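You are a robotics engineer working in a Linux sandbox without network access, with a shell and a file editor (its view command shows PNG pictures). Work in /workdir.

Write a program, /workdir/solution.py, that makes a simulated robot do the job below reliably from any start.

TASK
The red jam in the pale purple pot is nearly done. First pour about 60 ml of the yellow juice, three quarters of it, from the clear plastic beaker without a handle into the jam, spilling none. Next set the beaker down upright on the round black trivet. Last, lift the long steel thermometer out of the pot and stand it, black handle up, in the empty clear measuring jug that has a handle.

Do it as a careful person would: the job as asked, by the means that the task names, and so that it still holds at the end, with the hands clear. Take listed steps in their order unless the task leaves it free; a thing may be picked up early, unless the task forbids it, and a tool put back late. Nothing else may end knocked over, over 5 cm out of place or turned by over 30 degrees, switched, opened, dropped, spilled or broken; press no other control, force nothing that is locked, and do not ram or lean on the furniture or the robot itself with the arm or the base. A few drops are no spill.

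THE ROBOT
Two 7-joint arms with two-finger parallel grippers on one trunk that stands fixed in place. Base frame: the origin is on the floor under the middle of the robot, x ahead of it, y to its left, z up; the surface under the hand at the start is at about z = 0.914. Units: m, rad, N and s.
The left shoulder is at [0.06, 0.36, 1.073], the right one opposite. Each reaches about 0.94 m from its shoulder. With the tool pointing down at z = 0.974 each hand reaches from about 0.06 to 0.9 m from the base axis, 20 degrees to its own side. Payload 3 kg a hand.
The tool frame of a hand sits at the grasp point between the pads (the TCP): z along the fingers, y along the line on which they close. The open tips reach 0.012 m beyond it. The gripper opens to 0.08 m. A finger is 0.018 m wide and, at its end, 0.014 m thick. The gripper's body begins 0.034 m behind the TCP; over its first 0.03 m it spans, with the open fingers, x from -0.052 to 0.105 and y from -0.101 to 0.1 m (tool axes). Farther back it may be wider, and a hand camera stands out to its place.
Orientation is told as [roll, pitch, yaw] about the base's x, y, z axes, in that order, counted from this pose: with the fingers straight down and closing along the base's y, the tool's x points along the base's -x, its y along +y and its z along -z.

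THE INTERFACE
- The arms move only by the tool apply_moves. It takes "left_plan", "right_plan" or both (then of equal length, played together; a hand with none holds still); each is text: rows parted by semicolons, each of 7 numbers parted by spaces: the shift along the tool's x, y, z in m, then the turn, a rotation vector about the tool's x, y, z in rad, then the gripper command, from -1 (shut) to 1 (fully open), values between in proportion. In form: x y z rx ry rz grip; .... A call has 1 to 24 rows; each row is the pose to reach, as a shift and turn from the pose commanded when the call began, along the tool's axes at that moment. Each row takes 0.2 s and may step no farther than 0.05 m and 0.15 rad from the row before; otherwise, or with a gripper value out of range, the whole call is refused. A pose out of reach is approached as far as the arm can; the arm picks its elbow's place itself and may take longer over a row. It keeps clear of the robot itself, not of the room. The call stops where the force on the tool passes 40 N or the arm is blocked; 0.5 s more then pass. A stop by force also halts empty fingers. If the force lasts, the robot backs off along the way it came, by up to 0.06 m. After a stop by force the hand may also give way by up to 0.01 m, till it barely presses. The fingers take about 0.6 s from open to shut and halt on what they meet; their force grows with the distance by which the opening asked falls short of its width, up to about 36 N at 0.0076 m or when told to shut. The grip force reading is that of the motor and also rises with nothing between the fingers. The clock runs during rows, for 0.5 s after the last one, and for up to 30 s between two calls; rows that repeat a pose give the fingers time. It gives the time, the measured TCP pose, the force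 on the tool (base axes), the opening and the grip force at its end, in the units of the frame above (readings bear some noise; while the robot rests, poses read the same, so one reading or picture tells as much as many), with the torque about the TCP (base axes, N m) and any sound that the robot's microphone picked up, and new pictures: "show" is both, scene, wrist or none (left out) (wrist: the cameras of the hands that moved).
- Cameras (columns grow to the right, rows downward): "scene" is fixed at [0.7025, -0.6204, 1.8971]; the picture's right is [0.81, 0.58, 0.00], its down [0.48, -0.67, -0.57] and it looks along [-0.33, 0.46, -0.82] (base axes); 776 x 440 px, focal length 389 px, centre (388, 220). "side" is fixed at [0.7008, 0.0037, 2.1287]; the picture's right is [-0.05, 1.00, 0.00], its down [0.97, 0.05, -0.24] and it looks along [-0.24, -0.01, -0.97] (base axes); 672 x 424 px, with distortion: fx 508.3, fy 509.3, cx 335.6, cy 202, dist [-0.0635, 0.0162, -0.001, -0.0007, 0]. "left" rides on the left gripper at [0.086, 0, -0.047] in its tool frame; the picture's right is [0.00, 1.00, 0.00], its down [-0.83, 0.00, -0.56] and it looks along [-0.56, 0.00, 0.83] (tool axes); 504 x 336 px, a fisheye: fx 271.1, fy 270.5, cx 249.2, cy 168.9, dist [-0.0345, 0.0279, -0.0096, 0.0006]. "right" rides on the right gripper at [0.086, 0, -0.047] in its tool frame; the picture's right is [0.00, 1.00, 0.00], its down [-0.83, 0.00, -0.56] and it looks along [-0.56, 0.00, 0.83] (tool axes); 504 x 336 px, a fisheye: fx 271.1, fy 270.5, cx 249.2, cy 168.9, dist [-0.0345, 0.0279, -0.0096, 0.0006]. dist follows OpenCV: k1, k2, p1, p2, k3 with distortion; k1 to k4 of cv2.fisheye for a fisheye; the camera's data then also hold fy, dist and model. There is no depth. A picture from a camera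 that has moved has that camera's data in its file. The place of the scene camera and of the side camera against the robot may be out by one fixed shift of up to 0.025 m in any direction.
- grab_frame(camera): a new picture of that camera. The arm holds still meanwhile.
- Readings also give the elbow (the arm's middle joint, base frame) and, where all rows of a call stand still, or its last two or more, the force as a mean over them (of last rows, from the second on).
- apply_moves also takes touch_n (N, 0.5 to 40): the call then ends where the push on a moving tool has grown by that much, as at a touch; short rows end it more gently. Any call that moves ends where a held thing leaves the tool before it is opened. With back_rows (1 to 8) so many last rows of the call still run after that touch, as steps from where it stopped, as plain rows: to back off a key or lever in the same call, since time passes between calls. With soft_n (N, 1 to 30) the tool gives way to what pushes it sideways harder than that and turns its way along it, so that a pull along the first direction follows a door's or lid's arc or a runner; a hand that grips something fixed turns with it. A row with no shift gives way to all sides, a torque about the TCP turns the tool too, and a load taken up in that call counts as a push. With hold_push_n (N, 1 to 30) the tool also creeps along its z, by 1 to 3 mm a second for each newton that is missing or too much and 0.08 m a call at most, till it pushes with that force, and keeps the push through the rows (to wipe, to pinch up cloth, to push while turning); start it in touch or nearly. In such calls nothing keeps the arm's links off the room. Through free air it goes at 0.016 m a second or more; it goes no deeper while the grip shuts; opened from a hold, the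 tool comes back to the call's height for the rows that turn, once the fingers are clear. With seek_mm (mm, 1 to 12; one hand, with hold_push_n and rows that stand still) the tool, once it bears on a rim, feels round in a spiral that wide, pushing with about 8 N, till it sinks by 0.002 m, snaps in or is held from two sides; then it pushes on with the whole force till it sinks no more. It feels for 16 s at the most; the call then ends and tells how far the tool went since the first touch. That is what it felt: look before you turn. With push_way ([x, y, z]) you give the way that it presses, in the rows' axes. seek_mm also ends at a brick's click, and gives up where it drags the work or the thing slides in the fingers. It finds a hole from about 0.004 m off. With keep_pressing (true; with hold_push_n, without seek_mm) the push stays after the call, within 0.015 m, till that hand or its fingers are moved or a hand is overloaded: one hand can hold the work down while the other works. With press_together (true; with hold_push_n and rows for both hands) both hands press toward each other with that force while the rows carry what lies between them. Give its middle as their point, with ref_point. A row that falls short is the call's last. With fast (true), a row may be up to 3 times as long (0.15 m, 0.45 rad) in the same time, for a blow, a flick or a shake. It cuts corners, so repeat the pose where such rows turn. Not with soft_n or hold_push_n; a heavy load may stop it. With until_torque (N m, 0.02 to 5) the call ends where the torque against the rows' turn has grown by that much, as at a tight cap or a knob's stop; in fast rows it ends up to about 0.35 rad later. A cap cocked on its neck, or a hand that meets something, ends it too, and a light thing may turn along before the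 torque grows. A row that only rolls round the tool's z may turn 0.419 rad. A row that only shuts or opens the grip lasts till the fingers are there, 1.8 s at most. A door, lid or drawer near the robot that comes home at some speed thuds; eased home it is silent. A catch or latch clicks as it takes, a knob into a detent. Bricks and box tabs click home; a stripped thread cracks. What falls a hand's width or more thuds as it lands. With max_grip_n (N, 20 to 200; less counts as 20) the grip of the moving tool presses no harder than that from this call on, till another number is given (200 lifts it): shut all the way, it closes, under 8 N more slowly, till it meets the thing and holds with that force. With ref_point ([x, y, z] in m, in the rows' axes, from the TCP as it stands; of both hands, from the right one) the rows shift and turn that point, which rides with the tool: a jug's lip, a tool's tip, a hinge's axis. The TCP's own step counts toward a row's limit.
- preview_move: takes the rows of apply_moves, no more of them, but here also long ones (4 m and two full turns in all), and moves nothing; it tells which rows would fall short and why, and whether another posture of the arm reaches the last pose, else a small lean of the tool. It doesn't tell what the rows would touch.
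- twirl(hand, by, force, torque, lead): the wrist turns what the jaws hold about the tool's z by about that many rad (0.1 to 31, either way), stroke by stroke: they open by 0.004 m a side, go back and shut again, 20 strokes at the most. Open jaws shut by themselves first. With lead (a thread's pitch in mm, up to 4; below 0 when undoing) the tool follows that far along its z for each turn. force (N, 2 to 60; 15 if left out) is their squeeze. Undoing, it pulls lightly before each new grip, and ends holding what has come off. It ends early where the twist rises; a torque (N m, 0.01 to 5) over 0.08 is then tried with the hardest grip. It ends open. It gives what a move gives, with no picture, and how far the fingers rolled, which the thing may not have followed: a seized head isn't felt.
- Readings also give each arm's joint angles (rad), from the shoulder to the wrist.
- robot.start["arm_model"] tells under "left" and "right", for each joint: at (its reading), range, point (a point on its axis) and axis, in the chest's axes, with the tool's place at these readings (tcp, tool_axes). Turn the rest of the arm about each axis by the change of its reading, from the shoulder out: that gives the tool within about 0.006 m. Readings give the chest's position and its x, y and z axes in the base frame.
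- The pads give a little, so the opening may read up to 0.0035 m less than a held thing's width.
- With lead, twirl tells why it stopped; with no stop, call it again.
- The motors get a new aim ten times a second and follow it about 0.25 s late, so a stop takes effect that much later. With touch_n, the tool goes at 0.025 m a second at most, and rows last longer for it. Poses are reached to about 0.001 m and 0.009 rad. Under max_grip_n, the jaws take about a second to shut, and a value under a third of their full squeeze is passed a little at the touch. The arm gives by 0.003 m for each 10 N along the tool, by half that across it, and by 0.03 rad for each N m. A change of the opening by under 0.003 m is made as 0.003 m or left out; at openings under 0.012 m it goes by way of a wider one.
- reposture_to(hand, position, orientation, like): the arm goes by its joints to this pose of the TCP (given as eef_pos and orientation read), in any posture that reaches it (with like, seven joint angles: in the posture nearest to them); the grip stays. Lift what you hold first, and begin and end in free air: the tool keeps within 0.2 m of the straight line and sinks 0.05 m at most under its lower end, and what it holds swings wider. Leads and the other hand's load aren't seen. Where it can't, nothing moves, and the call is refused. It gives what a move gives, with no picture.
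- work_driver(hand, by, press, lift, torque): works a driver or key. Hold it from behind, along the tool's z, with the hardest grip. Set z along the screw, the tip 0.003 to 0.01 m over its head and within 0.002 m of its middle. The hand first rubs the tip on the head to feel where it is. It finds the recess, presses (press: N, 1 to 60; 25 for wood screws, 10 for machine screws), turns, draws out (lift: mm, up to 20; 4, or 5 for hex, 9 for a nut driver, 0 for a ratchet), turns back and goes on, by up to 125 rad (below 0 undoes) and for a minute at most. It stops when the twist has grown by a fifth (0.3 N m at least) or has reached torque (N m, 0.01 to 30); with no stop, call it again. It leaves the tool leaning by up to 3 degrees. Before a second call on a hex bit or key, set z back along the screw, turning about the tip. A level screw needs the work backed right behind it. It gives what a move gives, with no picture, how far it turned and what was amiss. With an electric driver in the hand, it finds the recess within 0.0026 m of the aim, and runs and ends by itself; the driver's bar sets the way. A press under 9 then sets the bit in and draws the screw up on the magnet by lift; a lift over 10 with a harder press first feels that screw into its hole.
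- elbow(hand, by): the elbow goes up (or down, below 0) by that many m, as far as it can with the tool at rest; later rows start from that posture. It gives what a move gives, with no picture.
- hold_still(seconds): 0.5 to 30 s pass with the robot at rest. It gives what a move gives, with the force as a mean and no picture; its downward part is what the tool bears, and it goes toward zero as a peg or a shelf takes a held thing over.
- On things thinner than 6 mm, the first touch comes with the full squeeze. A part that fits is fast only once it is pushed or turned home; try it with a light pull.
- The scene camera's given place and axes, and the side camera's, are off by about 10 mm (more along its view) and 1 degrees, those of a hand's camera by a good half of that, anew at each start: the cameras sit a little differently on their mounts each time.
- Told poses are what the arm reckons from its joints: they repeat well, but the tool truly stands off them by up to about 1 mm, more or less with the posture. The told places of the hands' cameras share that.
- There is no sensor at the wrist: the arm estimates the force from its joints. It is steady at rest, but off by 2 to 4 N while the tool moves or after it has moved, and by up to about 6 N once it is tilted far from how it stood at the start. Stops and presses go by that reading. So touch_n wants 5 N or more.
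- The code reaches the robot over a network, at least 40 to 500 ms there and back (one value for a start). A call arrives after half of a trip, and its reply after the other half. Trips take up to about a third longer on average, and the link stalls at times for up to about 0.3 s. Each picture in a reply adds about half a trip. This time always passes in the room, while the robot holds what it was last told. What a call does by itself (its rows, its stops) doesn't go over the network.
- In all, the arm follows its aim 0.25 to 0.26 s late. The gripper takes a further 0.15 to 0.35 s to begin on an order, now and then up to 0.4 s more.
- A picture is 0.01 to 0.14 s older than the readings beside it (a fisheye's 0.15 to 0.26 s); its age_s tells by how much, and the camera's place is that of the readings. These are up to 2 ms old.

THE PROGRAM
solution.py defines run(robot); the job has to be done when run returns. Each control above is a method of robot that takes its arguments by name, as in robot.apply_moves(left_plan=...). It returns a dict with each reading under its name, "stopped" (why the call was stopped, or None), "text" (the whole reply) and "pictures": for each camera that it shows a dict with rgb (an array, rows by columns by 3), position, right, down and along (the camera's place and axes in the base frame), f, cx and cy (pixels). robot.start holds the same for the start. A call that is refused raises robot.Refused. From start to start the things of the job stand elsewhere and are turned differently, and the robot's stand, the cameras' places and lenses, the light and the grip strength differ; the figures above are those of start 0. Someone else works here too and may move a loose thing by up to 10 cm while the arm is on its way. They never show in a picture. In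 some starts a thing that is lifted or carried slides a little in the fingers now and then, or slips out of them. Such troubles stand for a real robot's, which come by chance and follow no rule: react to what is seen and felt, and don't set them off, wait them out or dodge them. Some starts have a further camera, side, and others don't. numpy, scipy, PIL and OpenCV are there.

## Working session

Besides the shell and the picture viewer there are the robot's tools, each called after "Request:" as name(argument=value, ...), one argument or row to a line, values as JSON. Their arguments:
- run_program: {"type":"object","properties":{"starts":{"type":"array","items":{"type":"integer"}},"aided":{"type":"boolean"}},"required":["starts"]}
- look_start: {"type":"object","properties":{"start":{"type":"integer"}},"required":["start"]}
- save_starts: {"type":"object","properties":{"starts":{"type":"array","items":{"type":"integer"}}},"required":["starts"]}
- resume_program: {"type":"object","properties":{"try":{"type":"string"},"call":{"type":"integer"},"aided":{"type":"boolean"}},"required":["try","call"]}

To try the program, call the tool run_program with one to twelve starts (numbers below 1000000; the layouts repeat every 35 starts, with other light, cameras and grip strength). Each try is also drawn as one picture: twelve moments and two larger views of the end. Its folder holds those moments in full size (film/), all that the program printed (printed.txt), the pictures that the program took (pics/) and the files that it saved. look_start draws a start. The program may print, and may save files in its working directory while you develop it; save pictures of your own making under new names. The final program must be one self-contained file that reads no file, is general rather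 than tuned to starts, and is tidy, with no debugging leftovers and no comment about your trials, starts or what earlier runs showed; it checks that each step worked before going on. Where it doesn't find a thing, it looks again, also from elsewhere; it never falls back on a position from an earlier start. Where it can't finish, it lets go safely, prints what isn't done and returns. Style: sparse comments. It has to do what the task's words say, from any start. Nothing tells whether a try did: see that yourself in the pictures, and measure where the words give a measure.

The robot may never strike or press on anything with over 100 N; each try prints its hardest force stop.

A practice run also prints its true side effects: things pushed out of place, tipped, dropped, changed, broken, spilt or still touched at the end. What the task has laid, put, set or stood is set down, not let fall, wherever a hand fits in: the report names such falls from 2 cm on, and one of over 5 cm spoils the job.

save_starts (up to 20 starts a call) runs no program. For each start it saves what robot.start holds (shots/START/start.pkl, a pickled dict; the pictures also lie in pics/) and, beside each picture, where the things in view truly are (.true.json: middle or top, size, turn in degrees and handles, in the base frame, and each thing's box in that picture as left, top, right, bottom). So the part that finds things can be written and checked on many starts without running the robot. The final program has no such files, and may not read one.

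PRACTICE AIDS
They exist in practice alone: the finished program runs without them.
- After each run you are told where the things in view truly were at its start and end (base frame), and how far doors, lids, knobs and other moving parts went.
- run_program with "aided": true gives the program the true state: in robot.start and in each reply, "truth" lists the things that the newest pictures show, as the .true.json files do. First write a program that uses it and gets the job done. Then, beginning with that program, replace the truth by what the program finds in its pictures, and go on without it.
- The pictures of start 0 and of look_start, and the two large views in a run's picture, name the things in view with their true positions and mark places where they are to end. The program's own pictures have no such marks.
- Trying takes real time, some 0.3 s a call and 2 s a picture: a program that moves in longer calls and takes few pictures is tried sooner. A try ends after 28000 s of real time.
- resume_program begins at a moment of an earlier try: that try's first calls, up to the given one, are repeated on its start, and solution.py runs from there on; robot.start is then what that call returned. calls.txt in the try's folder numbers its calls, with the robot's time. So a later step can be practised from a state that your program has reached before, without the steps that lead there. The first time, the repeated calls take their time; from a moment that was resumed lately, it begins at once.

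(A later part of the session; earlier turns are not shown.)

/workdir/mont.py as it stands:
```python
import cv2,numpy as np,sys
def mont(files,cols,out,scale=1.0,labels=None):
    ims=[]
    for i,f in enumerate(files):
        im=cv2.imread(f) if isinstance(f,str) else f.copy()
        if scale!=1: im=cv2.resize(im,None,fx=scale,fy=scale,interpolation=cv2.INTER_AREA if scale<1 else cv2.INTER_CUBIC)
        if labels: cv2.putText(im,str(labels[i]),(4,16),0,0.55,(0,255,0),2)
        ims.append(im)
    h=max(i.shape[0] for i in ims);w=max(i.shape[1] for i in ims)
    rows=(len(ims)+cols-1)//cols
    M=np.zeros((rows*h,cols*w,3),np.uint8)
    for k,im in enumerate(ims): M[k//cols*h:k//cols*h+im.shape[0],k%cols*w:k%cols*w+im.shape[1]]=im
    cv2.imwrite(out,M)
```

```bash
cd /workdir; cat > v/ends.py <<'EOF'
import sys,glob,cv2,re
sys.path.insert(0,'/workdir')
from mont import mont
runs=sorted(sum([glob.glob(p) for p in sys.argv[1:]],[]))
fs,ls=[],[]
for r in runs:
    L=sorted(glob.glob(r+'/pics/*_left.png')); R=sorted(glob.glob(r+'/pics/*_right.png'))
    fs+=[L[-1],R[-1]]; ls+=[r[-4:]+' trivet',r[-4:]+' jug']
mont(fs,4,'/workdir/v/ends.png',0.72,ls)
EOF
python3 v/ends.py 'runs/037_*'
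```

```text
(no output)
```

View /workdir/v/ends.png

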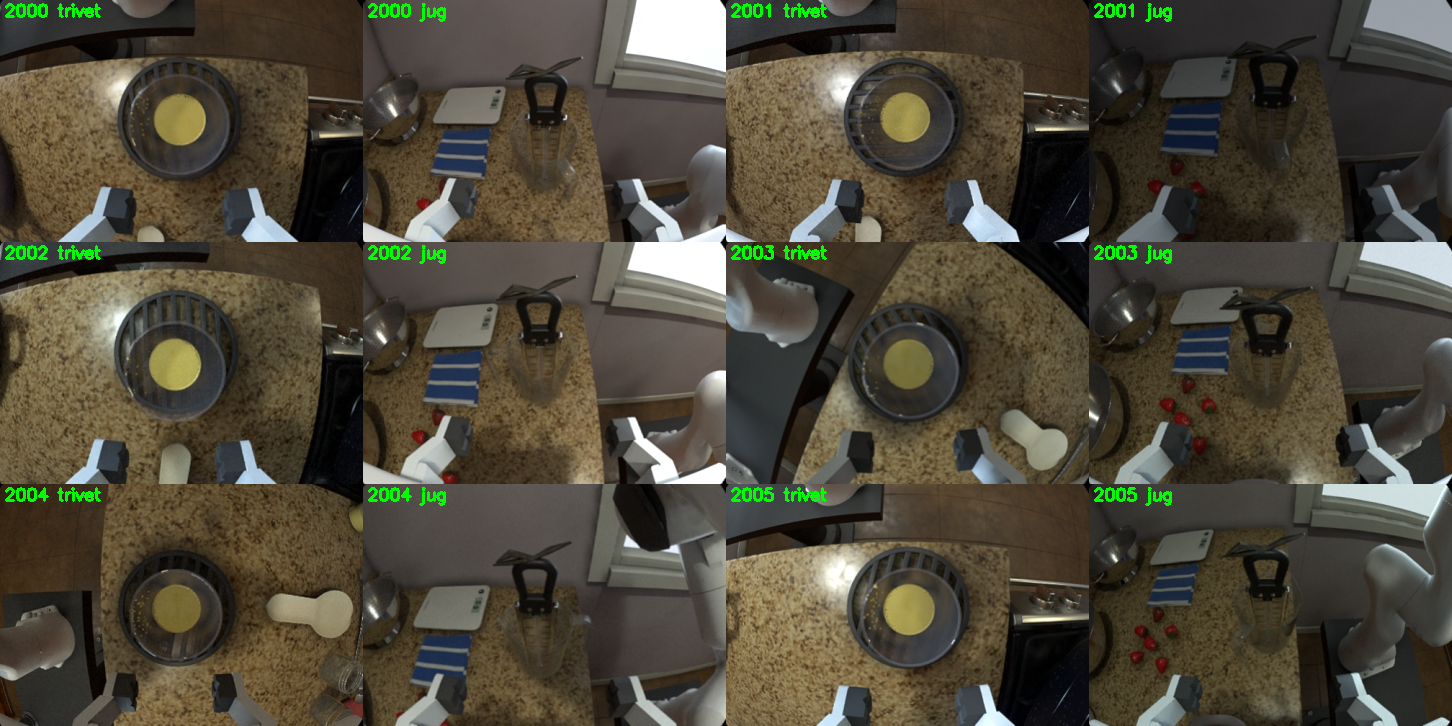

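Request:
run_program(
  starts=[2006,2007,2008,2009,2010,2011,2012,2013,2014,2015],
)

```text
start 2006: the program ran to its end; ended at 236 s after 137 calls; force stops 0; side effects: none; picture: runs/038_start2006/film.png
truly, at the start (base frame, m): measuring beaker middle [0.401, 0.124, 0.965], turned -93.0 degrees; jam pot middle [0.387, -0.131, 0.975], turned 88.0 degrees; trivet top [0.337, 0.377, 0.932], turned -151.0 degrees; jam thermometer middle [0.257, -0.083, 1.08], turned 69.0 degrees; measuring jug top [0.404, -0.516, 0.918], turned -7.0 degrees; jar lid middle [0.695, 0.13, 0.994], turned -80.0 degrees; dotted spatula middle [0.416, -0.234, 1.015], turned -164.0 degrees; thermometer clip middle [0.257, -0.079, 1.024], turned to -7.7 degrees (shut -19.0, open 25.0); capped canning jar middle [0.695, 0.13, 0.956], turned -80.0 degrees; dial middle [0.705, 0.015, 0.962], turned to 0.0 degrees (shut 0.0, open 355.0); open canning jar middle [0.695, 0.23, 0.956], turned -60.0 degrees; kitchen timer middle [0.705, 0.015, 0.931], turned -100.0 degrees; trivet middle [0.337, 0.377, 0.923], turned -151.0 degrees
truly, at the end (base frame, m): measuring beaker middle [0.338, 0.377, 0.983], turned 103.0 degrees; jam pot middle [0.387, -0.131, 0.975], turned 88.0 degrees; trivet top [0.337, 0.377, 0.932], turned -151.0 degrees; jam thermometer middle [0.406, -0.474, 1.081], turned -178.0 degrees; dotted spatula middle [0.415, -0.234, 1.015], turned -163.0 degrees; canning pot lid middle [0.553, 0.838, 1.225], turned -76.0 degrees; trivet middle [0.337, 0.377, 0.923], turned -151.0 degrees; measuring jug middle [0.418, -0.518, 0.986], turned -7.0 degrees
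truly, parts that move: thermometer clip turns from -19 (shut) to 25 (open) degrees: -7.7 at the start, -19 to -7.7 on the way, -19 at the end; dial turns from 0 (shut) to 355 (open) degrees: 0 at the start, 0 to 0 on the way, 0 at the end; drawer cabinet top drawer slides from 0 (shut) to 400 (open) mm: 0 at the start, 0 to 0 on the way, 0 at the end; front right burner knob turns from 0 (shut) to 165 (open) degrees: 0 at the start, 0 to 0 on the way, 0 at the end
Done; about 60 of 80 ml of juice were poured.

start 2007: the program ran to its end; ended at 224 s after 134 calls; force stops 0; side effects: none; picture: runs/038_start2007/film.png
truly, at the start (base frame, m): measuring beaker middle [0.592, 0.244, 0.965], turned -15.0 degrees; jam pot middle [0.477, -0.028, 0.975], turned 0.0 degrees; trivet top [0.427, 0.584, 0.932], turned -82.0 degrees; jam thermometer middle [0.521, 0.103, 1.08], turned -19.0 degrees; measuring jug top [0.466, -0.465, 0.918], turned -132.0 degrees; dotted spatula middle [0.375, -0.059, 1.015], turned 108.0 degrees; thermometer clip middle [0.525, 0.103, 1.024], turned to -7.7 degrees (shut -19.0, open 25.0)
truly, at the end (base frame, m): measuring beaker middle [0.426, 0.584, 0.983], turned -16.0 degrees; jam pot middle [0.477, -0.028, 0.975], turned 0.0 degrees; trivet top [0.427, 0.584, 0.932], turned -82.0 degrees; jam thermometer middle [0.488, -0.431, 1.082], turned 150.0 degrees; measuring jug top [0.466, -0.465, 0.918], turned -132.0 degrees; dotted spatula middle [0.375, -0.059, 1.015], turned 108.0 degrees; trivet middle [0.427, 0.584, 0.923], turned -82.0 degrees; thermometer clip middle [0.479, -0.439, 1.028], turned to -19.0 degrees (shut -19.0, open 25.0)
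truly, parts that move: thermometer clip turns from -19 (shut) to 25 (open) degrees: -7.7 at the start, -19 to -7.7 on the way, -19 at the end; dial turns from 0 (shut) to 355 (open) degrees: 0 at the start, 0 to 0 on the way, 0 at the end; front right burner knob turns from 0 (shut) to 165 (open) degrees: 0 at the start, 0 to 0 on the way, 0 at the end; back right burner knob turns from 0 (shut) to 165 (open) degrees: 0 at the start, 0 to 0 on the way, 0 at the end; drawer cabinet top drawer slides from 0 (shut) to 400 (open) mm: 0 at the start, 0 to 0 on the way, 0 at the end; kitchen scale tare button slides from 0 (shut) to 2 (open) mm: -0 at the start, -0 to -0 on the way, -0 at the end
Done; about 63 of 81 ml of juice were poured.

start 2008: the program ran to its end; ended at 236 s after 134 calls; force stops 0; side effects: none; picture: runs/038_start2008/film.png
truly, at the start (base frame, m): measuring beaker middle [0.359, 0.21, 0.965], turned 93.0 degrees; jam pot middle [0.442, -0.058, 0.975], turned -91.0 degrees; trivet top [0.431, 0.419, 0.932], turned 161.0 degrees; jam thermometer middle [0.573, -0.104, 1.08], turned -110.0 degrees; measuring jug top [0.379, -0.427, 0.918], turned -81.0 degrees; thermometer clip middle [0.572, -0.108, 1.024], turned to -7.7 degrees (shut -19.0, open 25.0); dotted spatula middle [0.412, 0.045, 1.015], turned 17.0 degrees
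truly, at the end (base frame, m): measuring beaker middle [0.432, 0.419, 0.983], turned 119.0 degrees; jam pot middle [0.442, -0.058, 0.975], turned -91.0 degrees; trivet top [0.431, 0.419, 0.932], turned 161.0 degrees; jam thermometer middle [0.389, -0.382, 1.064], turned 159.0 degrees; thermometer clip middle [0.376, -0.414, 1.02], turned to -19.0 degrees (shut -19.0, open 25.0); measuring jug middle [0.382, -0.441, 0.986], turned -81.0 degrees; trivet middle [0.431, 0.419, 0.923], turned 161.0 degrees
truly, parts that move: thermometer clip turns from -19 (shut) to 25 (open) degrees: -7.7 at the start, -19 to -7.7 on the way, -19 at the end; dial turns from 0 (shut) to 355 (open) degrees: 0 at the start, 0 to 0 on the way, 0 at the end; front right burner knob turns from 0 (shut) to 165 (open) degrees: 0 at the start, 0 to 0 on the way, 0 at the end; wide cabinet drawer slides from 0 (shut) to 400 (open) mm: 0 at the start, 0 to 0 on the way, 0 at the end
Done; about 63 of 81 ml of juice were poured.

start 2009: the program ran to its end; ended at 187 s after 125 calls; force stops 0; side effects: none; picture: runs/038_start2009/film.png
truly, at the start (base frame, m): measuring beaker middle [0.461, 0.268, 0.965], turned 104.0 degrees; jam pot middle [0.46, -0.041, 0.975], turned 172.0 degrees; trivet top [0.436, 0.457, 0.932], turned 95.0 degrees; jam thermometer middle [0.398, -0.165, 1.08], turned 153.0 degrees; measuring jug top [0.343, -0.531, 0.918], turned 0.0 degrees; thermometer clip middle [0.394, -0.164, 1.024], turned to -7.7 degrees (shut -19.0, open 25.0); dotted spatula middle [0.566, -0.024, 1.015], turned -80.0 degrees; strawberry middle [0.61, -0.32, 0.929], turned -90.0 degrees; strawberry middle [0.65, -0.37, 0.93], turned -23.0 degrees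; strawberry middle [0.69, -0.336, 0.927], turned 46.0 degrees; strawberry middle [0.6, -0.415, 0.929], turned 111.0 degrees; skimmer middle [0.992, -0.23, 1.257], turned -175.0 degrees; strawberry middle [0.7, -0.405, 0.93], turned 178.0 degrees
truly, at the end (base frame, m): measuring beaker middle [0.437, 0.458, 0.983], turned 13.0 degrees; jam pot middle [0.46, -0.041, 0.975], turned 172.0 degrees; trivet top [0.436, 0.457, 0.932], turned 95.0 degrees; jam thermometer middle [0.349, -0.487, 1.081], turned 173.0 degrees; measuring jug top [0.341, -0.529, 0.918], turned -3.0 degrees; trivet middle [0.436, 0.457, 0.923], turned 95.0 degrees; measuring jug middle [0.356, -0.529, 0.986], turned -3.0 degrees
truly, parts that move: thermometer clip turns from -19 (shut) to 25 (open) degrees: -7.7 at the start, -7.8 to -7.7 on the way, -7.8 at the end; cooktop light key slides from 0 (shut) to 2 (open) mm: -0 at the start, -0 to -0 on the way, -0 at the end; dial turns from 0 (shut) to 355 (open) degrees: 0 at the start, 0 to 0 on the way, 0 at the end; front right burner knob turns from 0 (shut) to 165 (open) degrees: 0 at the start, 0 to 0 on the way, 0 at the end
Done; about 62 of 82 ml of juice were poured.

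start 2010: the program ran to its end; ended at 253 s after 130 calls; force stops 0; side effects: none; picture: runs/038_start2010/film.png
truly, at the start (base frame, m): measuring beaker middle [0.355, 0.175, 0.965], turned -42.0 degrees; jam pot middle [0.488, -0.066, 0.975], turned 4.0 degrees; trivet top [0.38, 0.398, 0.932], turned -111.0 degrees; jam thermometer middle [0.524, 0.068, 1.08], turned -16.0 degrees; measuring jug top [0.385, -0.601, 0.918], turned -18.0 degrees; thermometer clip middle [0.528, 0.068, 1.024], turned to -7.7 degrees (shut -19.0, open 25.0); dotted spatula middle [0.388, -0.104, 1.015], turned 111.0 degrees; strawberry middle [0.61, -0.32, 0.929], turned -90.0 degrees; strawberry middle [0.65, -0.37, 0.93], turned -23.0 degrees; strawberry middle [0.6, -0.415, 0.929], turned 111.0 degrees; strawberry middle [0.69, -0.336, 0.927], turned 46.0 degrees; strawberry middle [0.7, -0.405, 0.93], turned 178.0 degrees; jar lid middle [0.745, 0.18, 0.994], turned -80.0 degrees; bruised strawberry middle [0.66, -0.457, 0.927], turned -113.0 degrees
truly, at the end (base frame, m): measuring beaker middle [0.38, 0.396, 0.983], turned -88.0 degrees; jam pot middle [0.488, -0.066, 0.975], turned 4.0 degrees; trivet top [0.38, 0.398, 0.932], turned -111.0 degrees; jam thermometer middle [0.387, -0.56, 1.082], turned -180.0 degrees; measuring jug top [0.385, -0.601, 0.918], turned -18.0 degrees; trivet middle [0.38, 0.398, 0.923], turned -111.0 degrees; measuring jug middle [0.399, -0.606, 0.986], turned -18.0 degrees; dotted spatula middle [0.388, -0.104, 1.015], turned 112.0 degrees
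truly, parts that move: thermometer clip turns from -19 (shut) to 25 (open) degrees: -7.7 at the start, -19 to -7.7 on the way, -19 at the end; drawer cabinet top drawer slides from 0 (shut) to 400 (open) mm: 0 at the start, 0 to 0 on the way, 0 at the end; dial turns from 0 (shut) to 355 (open) degrees: 0 at the start, 0 to 0 on the way, 0 at the end; front right burner knob turns from 0 (shut) to 165 (open) degrees: 0 at the start, 0 to 0 on the way, 0 at the end; kitchen scale tare button slides from 0 (shut) to 2 (open) mm: -0 at the start, -0 to -0 on the way, -0 at the end
Done; about 59 of 78 ml of juice were poured.

start 2011: the program ran to its end; ended at 235 s after 130 calls; force stops 0; side effects: none; picture: runs/038_start2011/film.png
truly, at the start (base frame, m): measuring beaker middle [0.436, 0.148, 0.965], turned -58.0 degrees; jam pot middle [0.533, -0.194, 0.975], turned -2.0 degrees; trivet top [0.472, 0.382, 0.932], turned 179.0 degrees; jam thermometer middle [0.581, -0.064, 1.08], turned -21.0 degrees; measuring jug top [0.506, -0.538, 0.918], turned 143.0 degrees; dotted spatula middle [0.43, -0.223, 1.015], turned 106.0 degrees; thermometer clip middle [0.585, -0.064, 1.024], turned to -7.7 degrees (shut -19.0, open 25.0); jar lid middle [0.795, 0.13, 0.994], turned -80.0 degrees; open canning jar middle [0.795, 0.23, 0.956], turned -60.0 degrees; capped canning jar middle [0.795, 0.13, 0.956], turned -80.0 degrees; trivet middle [0.472, 0.382, 0.923], turned 179.0 degrees; spoon rest middle [0.725, 0.35, 0.928], turned -6.0 degrees; measuring jug middle [0.494, -0.529, 0.986], turned 143.0 degrees; dial middle [0.805, 0.015, 0.962], turned to 0.0 degrees (shut 0.0, open 355.0)
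truly, at the end (base frame, m): measuring beaker middle [0.473, 0.382, 0.983], turned 86.0 degrees; jam pot middle [0.533, -0.194, 0.975], turned -2.0 degrees; trivet top [0.472, 0.382, 0.932], turned 179.0 degrees; jam thermometer middle [0.464, -0.542, 1.082], turned -77.0 degrees; measuring jug top [0.506, -0.538, 0.918], turned 143.0 degrees; trivet middle [0.472, 0.382, 0.923], turned 179.0 degrees; measuring jug middle [0.494, -0.529, 0.986], turned 143.0 degrees
truly, parts that move: thermometer clip turns from -19 (shut) to 25 (open) degrees: -7.7 at the start, -19 to -7.7 on the way, -19 at the end; dial turns from 0 (shut) to 355 (open) degrees: 0 at the start, 0 to 0 on the way, 0 at the end; drawer cabinet top drawer slides from 0 (shut) to 400 (open) mm: 0 at the start, 0 to 0 on the way, 0 at the end; front right burner knob turns from 0 (shut) to 165 (open) degrees: 0 at the start, 0 to 0 on the way, 0 at the end; kitchen scale tare button slides from 0 (shut) to 2 (open) mm: -0 at the start, -0 to -0 on the way, -0 at the end
Done; about 59 of 78 ml of juice were poured.

start 2012: the program ran to its end; ended at 199 s after 128 calls; force stops 0; side effects: none; picture: runs/038_start2012/film.png
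truly, at the start (base frame, m): measuring beaker middle [0.453, 0.242, 0.965], turned 112.0 degrees; jam pot middle [0.407, -0.071, 0.975], turned -82.0 degrees; trivet top [0.4, 0.493, 0.932], turned -100.0 degrees; jam thermometer middle [0.543, -0.096, 1.08], turned -101.0 degrees; measuring jug top [0.375, -0.394, 0.918], turned -6.0 degrees; jar lid middle [0.745, 0.23, 0.994], turned -80.0 degrees; thermometer clip middle [0.544, -0.1, 1.024], turned to -7.7 degrees (shut -19.0, open 25.0); capped canning jar middle [0.745, 0.23, 0.956], turned -80.0 degrees; dotted spatula middle [0.361, 0.026, 1.015], turned 26.0 degrees; dial middle [0.755, 0.115, 0.962], turned to 0.0 degrees (shut 0.0, open 355.0); open canning jar middle [0.745, 0.33, 0.956], turned -60.0 degrees; kitchen timer middle [0.755, 0.115, 0.931], turned -100.0 degrees
truly, at the end (base frame, m): measuring beaker middle [0.4, 0.493, 0.983], turned 93.0 degrees; jam pot middle [0.407, -0.071, 0.975], turned -82.0 degrees; trivet top [0.4, 0.493, 0.932], turned -100.0 degrees; jam thermometer middle [0.381, -0.352, 1.082], turned 179.0 degrees; measuring jug top [0.375, -0.394, 0.918], turned -6.0 degrees; thermometer clip middle [0.377, -0.364, 1.028], turned to -19.0 degrees (shut -19.0, open 25.0); dotted spatula middle [0.361, 0.026, 1.015], turned 26.0 degrees; trivet middle [0.4, 0.493, 0.923], turned -100.0 degrees; measuring jug middle [0.39, -0.395, 0.986], turned -6.0 degrees
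truly, parts that move: thermometer clip turns from -19 (shut) to 25 (open) degrees: -7.7 at the start, -19 to -7.7 on the way, -19 at the end; dial turns from 0 (shut) to 355 (open) degrees: 0 at the start, 0 to 0 on the way, 0 at the end; front right burner knob turns from 0 (shut) to 165 (open) degrees: 0 at the start, 0 to 0 on the way, 0 at the end; back right burner knob turns from 0 (shut) to 165 (open) degrees: 0 at the start, 0 to 0 on the way, 0 at the end; wide cabinet drawer slides from 0 (shut) to 400 (open) mm: 0 at the start, 0 to 0 on the way, 0 at the end
Done; about 60 of 80 ml of juice were poured.

start 2013: the program ran to its end; ended at 267 s after 133 calls; force stops 0; side effects: none; picture: runs/038_start2013/film.png
truly, at the start (base frame, m): measuring beaker middle [0.374, 0.398, 0.965], turned 76.0 degrees; jam pot middle [0.506, -0.008, 0.975], turned 178.0 degrees; trivet top [0.398, 0.604, 0.932], turned -173.0 degrees; jam thermometer middle [0.456, -0.137, 1.08], turned 158.0 degrees; measuring jug top [0.427, -0.551, 0.918], turned -66.0 degrees; thermometer clip middle [0.452, -0.137, 1.024], turned to -7.7 degrees (shut -19.0, open 25.0); jar lid middle [0.745, 0.23, 0.994], turned -80.0 degrees; dotted spatula middle [0.61, 0.019, 1.015], turned -75.0 degrees; open canning jar middle [0.745, 0.33, 0.956], turned -60.0 degrees; capped canning jar middle [0.745, 0.23, 0.956], turned -80.0 degrees
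truly, at the end (base frame, m): measuring beaker middle [0.399, 0.601, 0.983], turned 10.0 degrees; jam pot middle [0.506, -0.008, 0.975], turned 178.0 degrees; trivet top [0.398, 0.604, 0.932], turned -173.0 degrees; jam thermometer middle [0.422, -0.592, 1.082], turned 0.0 degrees; measuring jug top [0.427, -0.551, 0.918], turned -66.0 degrees; thermometer clip middle [0.426, -0.579, 1.028], turned to -19.0 degrees (shut -19.0, open 25.0); measuring jug middle [0.433, -0.564, 0.986], turned -66.0 degrees; trivet middle [0.398, 0.604, 0.923], turned -173.0 degrees
truly, parts that move: thermometer clip turns from -19 (shut) to 25 (open) degrees: -7.7 at the start, -19 to -7.7 on the way, -19 at the end; drawer cabinet top drawer slides from 0 (shut) to 400 (open) mm: 0 at the start, 0 to 0 on the way, 0 at the end; front right burner knob turns from 0 (shut) to 165 (open) degrees: 0 at the start, 0 to 0 on the way, 0 at the end; dial turns from 0 (shut) to 355 (open) degrees: 0 at the start, 0 to 0 on the way, 0 at the end; back right burner knob turns from 0 (shut) to 165 (open) degrees: 0 at the start, 0 to 0 on the way, 0 at the end; kitchen scale tare button slides from 0 (shut) to 2 (open) mm: -0 at the start, -0 to -0 on the way, -0 at the end
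Done; about 60 of 78 ml of juice were poured.

start 2014: the program ran to its end; ended at 210 s after 133 calls; force stops 0; side effects: none; picture: runs/038_start2014/film.png
truly, at the start (base frame, m): measuring beaker middle [0.366, 0.237, 0.965], turned 16.0 degrees; jam pot middle [0.406, -0.029, 0.975], turned -18.0 degrees; trivet top [0.374, 0.483, 0.932], turned 104.0 degrees; jam thermometer middle [0.488, 0.083, 1.08], turned -37.0 degrees; measuring jug top [0.346, -0.591, 0.918], turned -125.0 degrees; thermometer clip middle [0.491, 0.081, 1.024], turned to -7.7 degrees (shut -19.0, open 25.0); strawberry middle [0.56, -0.27, 0.929], turned -90.0 degrees; skimmer middle [0.942, -0.18, 1.257], turned -175.0 degrees; strawberry middle [0.64, -0.286, 0.927], turned 46.0 degrees; dotted spatula middle [0.299, -0.028, 1.015], turned 90.0 degrees; strawberry middle [0.6, -0.32, 0.93], turned -23.0 degrees; slotted spoon middle [0.942, -0.28, 1.267], turned 173.0 degrees; strawberry middle [0.55, -0.365, 0.929], turned 111.0 degrees; strawberry middle [0.65, -0.355, 0.93], turned 178.0 degrees; sugar bowl middle [0.815, -0.06, 0.952], turned -90.0 degrees; jar lid middle [0.695, 0.23, 0.994], turned -80.0 degrees
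truly, at the end (base frame, m): measuring beaker middle [0.373, 0.483, 0.983], turned 68.0 degrees; jam pot middle [0.406, -0.029, 0.975], turned -18.0 degrees; trivet top [0.374, 0.483, 0.932], turned 104.0 degrees; jam thermometer middle [0.368, -0.549, 1.08], turned 166.0 degrees; measuring jug top [0.346, -0.591, 0.918], turned -125.0 degrees; thermometer clip middle [0.36, -0.564, 1.028], turned to -19.0 degrees (shut -19.0, open 25.0); trivet middle [0.374, 0.483, 0.923], turned 104.0 degrees; measuring jug middle [0.338, -0.603, 0.986], turned -125.0 degrees; strawberry middle [0.55, -0.365, 0.929], turned 111.0 degrees
truly, parts that move: thermometer clip turns from -19 (shut) to 25 (open) degrees: -7.7 at the start, -19 to -7.6 on the way, -19 at the end; dial turns from 0 (shut) to 355 (open) degrees: 0 at the start, 0 to 0 on the way, 0 at the end; drawer cabinet top drawer slides from 0 (shut) to 400 (open) mm: 0 at the start, 0 to 0 on the way, 0 at the end; front right burner knob turns from 0 (shut) to 165 (open) degrees: 0 at the start, 0 to 0 on the way, 0 at the end; kitchen scale tare button slides from 0 (shut) to 2 (open) mm: -0 at the start, -0 to -0 on the way, -0 at the end
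Done; about 61 of 81 ml of juice were poured.

start 2015: the program ran to its end; ended at 188 s after 124 calls; force stops 0; side effects: spilled 5 ml, and the words allow no drop; picture: runs/038_start2015/film.png
truly, at the start (base frame, m): measuring beaker middle [0.524, 0.187, 0.965], turned 3.0 degrees; jam pot middle [0.475, -0.07, 0.975], turned -91.0 degrees; trivet top [0.377, 0.423, 0.932], turned 166.0 degrees; jam thermometer middle [0.606, -0.116, 1.08], turned -110.0 degrees; measuring jug top [0.438, -0.483, 0.918], turned 163.0 degrees; thermometer clip middle [0.605, -0.12, 1.024], turned to -7.7 degrees (shut -19.0, open 25.0); dotted spatula middle [0.445, 0.033, 1.015], turned 17.0 degrees
truly, at the end (base frame, m): measuring beaker middle [0.377, 0.423, 0.983], turned -56.0 degrees; jam pot middle [0.475, -0.07, 0.975], turned -91.0 degrees; trivet top [0.377, 0.423, 0.932], turned 166.0 degrees; jam thermometer middle [0.441, -0.441, 1.082], turned -179.0 degrees; measuring jug top [0.438, -0.483, 0.918], turned 163.0 degrees; thermometer clip middle [0.437, -0.454, 1.028], turned to -19.0 degrees (shut -19.0, open 25.0); trivet middle [0.377, 0.423, 0.923], turned 166.0 degrees; measuring jug middle [0.424, -0.479, 0.986], turned 163.0 degrees; dotted spatula middle [0.445, 0.033, 1.015], turned 17.0 degrees
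truly, parts that move: thermometer clip turns from -19 (shut) to 25 (open) degrees: -7.7 at the start, -19 to -7.7 on the way, -19 at the end; dial turns from 0 (shut) to 355 (open) degrees: 0 at the start, 0 to 0 on the way, 0 at the end; front right burner knob turns from 0 (shut) to 165 (open) degrees: 0 at the start, 0 to 0 on the way, 0 at the end; back right burner knob turns from 0 (shut) to 165 (open) degrees: 0 at the start, 0 to 0 on the way, 0 at the end
Done; about 59 of 77 ml of juice were poured.
```

```bash
cd /workdir && cut -c1-150 runs/038_start2015/calls.txt | sed -n 38,105p; ls runs/038_start2015/pics/*left.png; python3 - <<'EOF'
from mont import mont
import glob
L=sorted(glob.glob('runs/038_start2015/pics/*_left.png'))[5:]
mont(L,3,'v/m.png',1.0,[l[-12:-9] for l in L])
EOF
```

```text
38 42.0 s hold_still
39 42.0 s grab_frame
40 42.4 s preview_move
41 44.4 s apply_moves
42 45.4 s hold_still
43 45.5 s grab_frame
44 48.9 s apply_moves
45 50.0 s hold_still
46 50.0 s grab_frame
47 51.2 s apply_moves
48 53.5 s apply_moves
49 59.4 s preview_move
50 64.0 s apply_moves
51 67.3 s apply_moves
52 68.4 s hold_still
53 68.4 s grab_frame
54 69.5 s hold_still
55 69.5 s grab_frame
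56 71.2 s hold_still
57 71.3 s grab_frame
58 74.8 s apply_moves
59 80.2 s apply_moves
60 83.2 s hold_still
61 86.2 s apply_moves
62 87.7 s hold_still
63 87.8 s grab_frame
64 93.0 s apply_moves
65 94.0 s preview_move
66 97.3 s apply_moves
67 100.7 s apply_moves
68 101.7 s hold_still
69 101.8 s grab_frame
70 103.4 s hold_still
71 103.4 s grab_frame
72 106.7 s apply_moves
73 110.2 s apply_moves
74 111.8 s apply_moves
75 113.4 s apply_moves
76 115.2 s apply_moves
77 115.6 s preview_move
78 117.3 s apply_moves
79 118.3 s hold_still
80 118.4 s grab_frame
81 119.5 s hold_still
82 119.5 s grab_frame
83 119.8 s preview_move
84 121.7 s apply_moves
85 122.5 s elbow
86 123.0 s preview_move
87 125.0 s apply_moves
88 126.0 s hold_still
89 126.1 s grab_frame
90 126.9 s apply_moves
91 127.4 s preview_move
92 132.0 s apply_moves
93 133.0 s hold_still
94 133.1 s grab_frame
95 133.5 s preview_move
96 136.0 s apply_moves
97 137.1 s hold_still
98 137.1 s grab_frame
99 137.6 s preview_move
100 142.9 s apply_moves
101 144.0 s hold_still
102 144.0 s grab_frame
103 147.4 s apply_moves
104 149.3 s apply_moves
105 151.8 s apply_moves
runs/038_start2015/pics/000_left.png
runs/038_start2015/pics/007_left.png
runs/038_start2015/pics/012_left.png
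runs/038_start2015/pics/034_left.png
runs/038_start2015/pics/039_left.png
runs/038_start2015/pics/045_left.png
runs/038_start2015/pics/050_left.png
runs/038_start2015/pics/054_left.png
runs/038_start2015/pics/063_left.png
runs/038_start2015/pics/067_left.png
runs/038_start2015/pics/076_left.png
runs/038_start2015/pics/084_left.png
runs/038_start2015/pics/086_left.png
runs/038_start2015/pics/097_left.png
runs/038_start2015/pics/100_left.png
```

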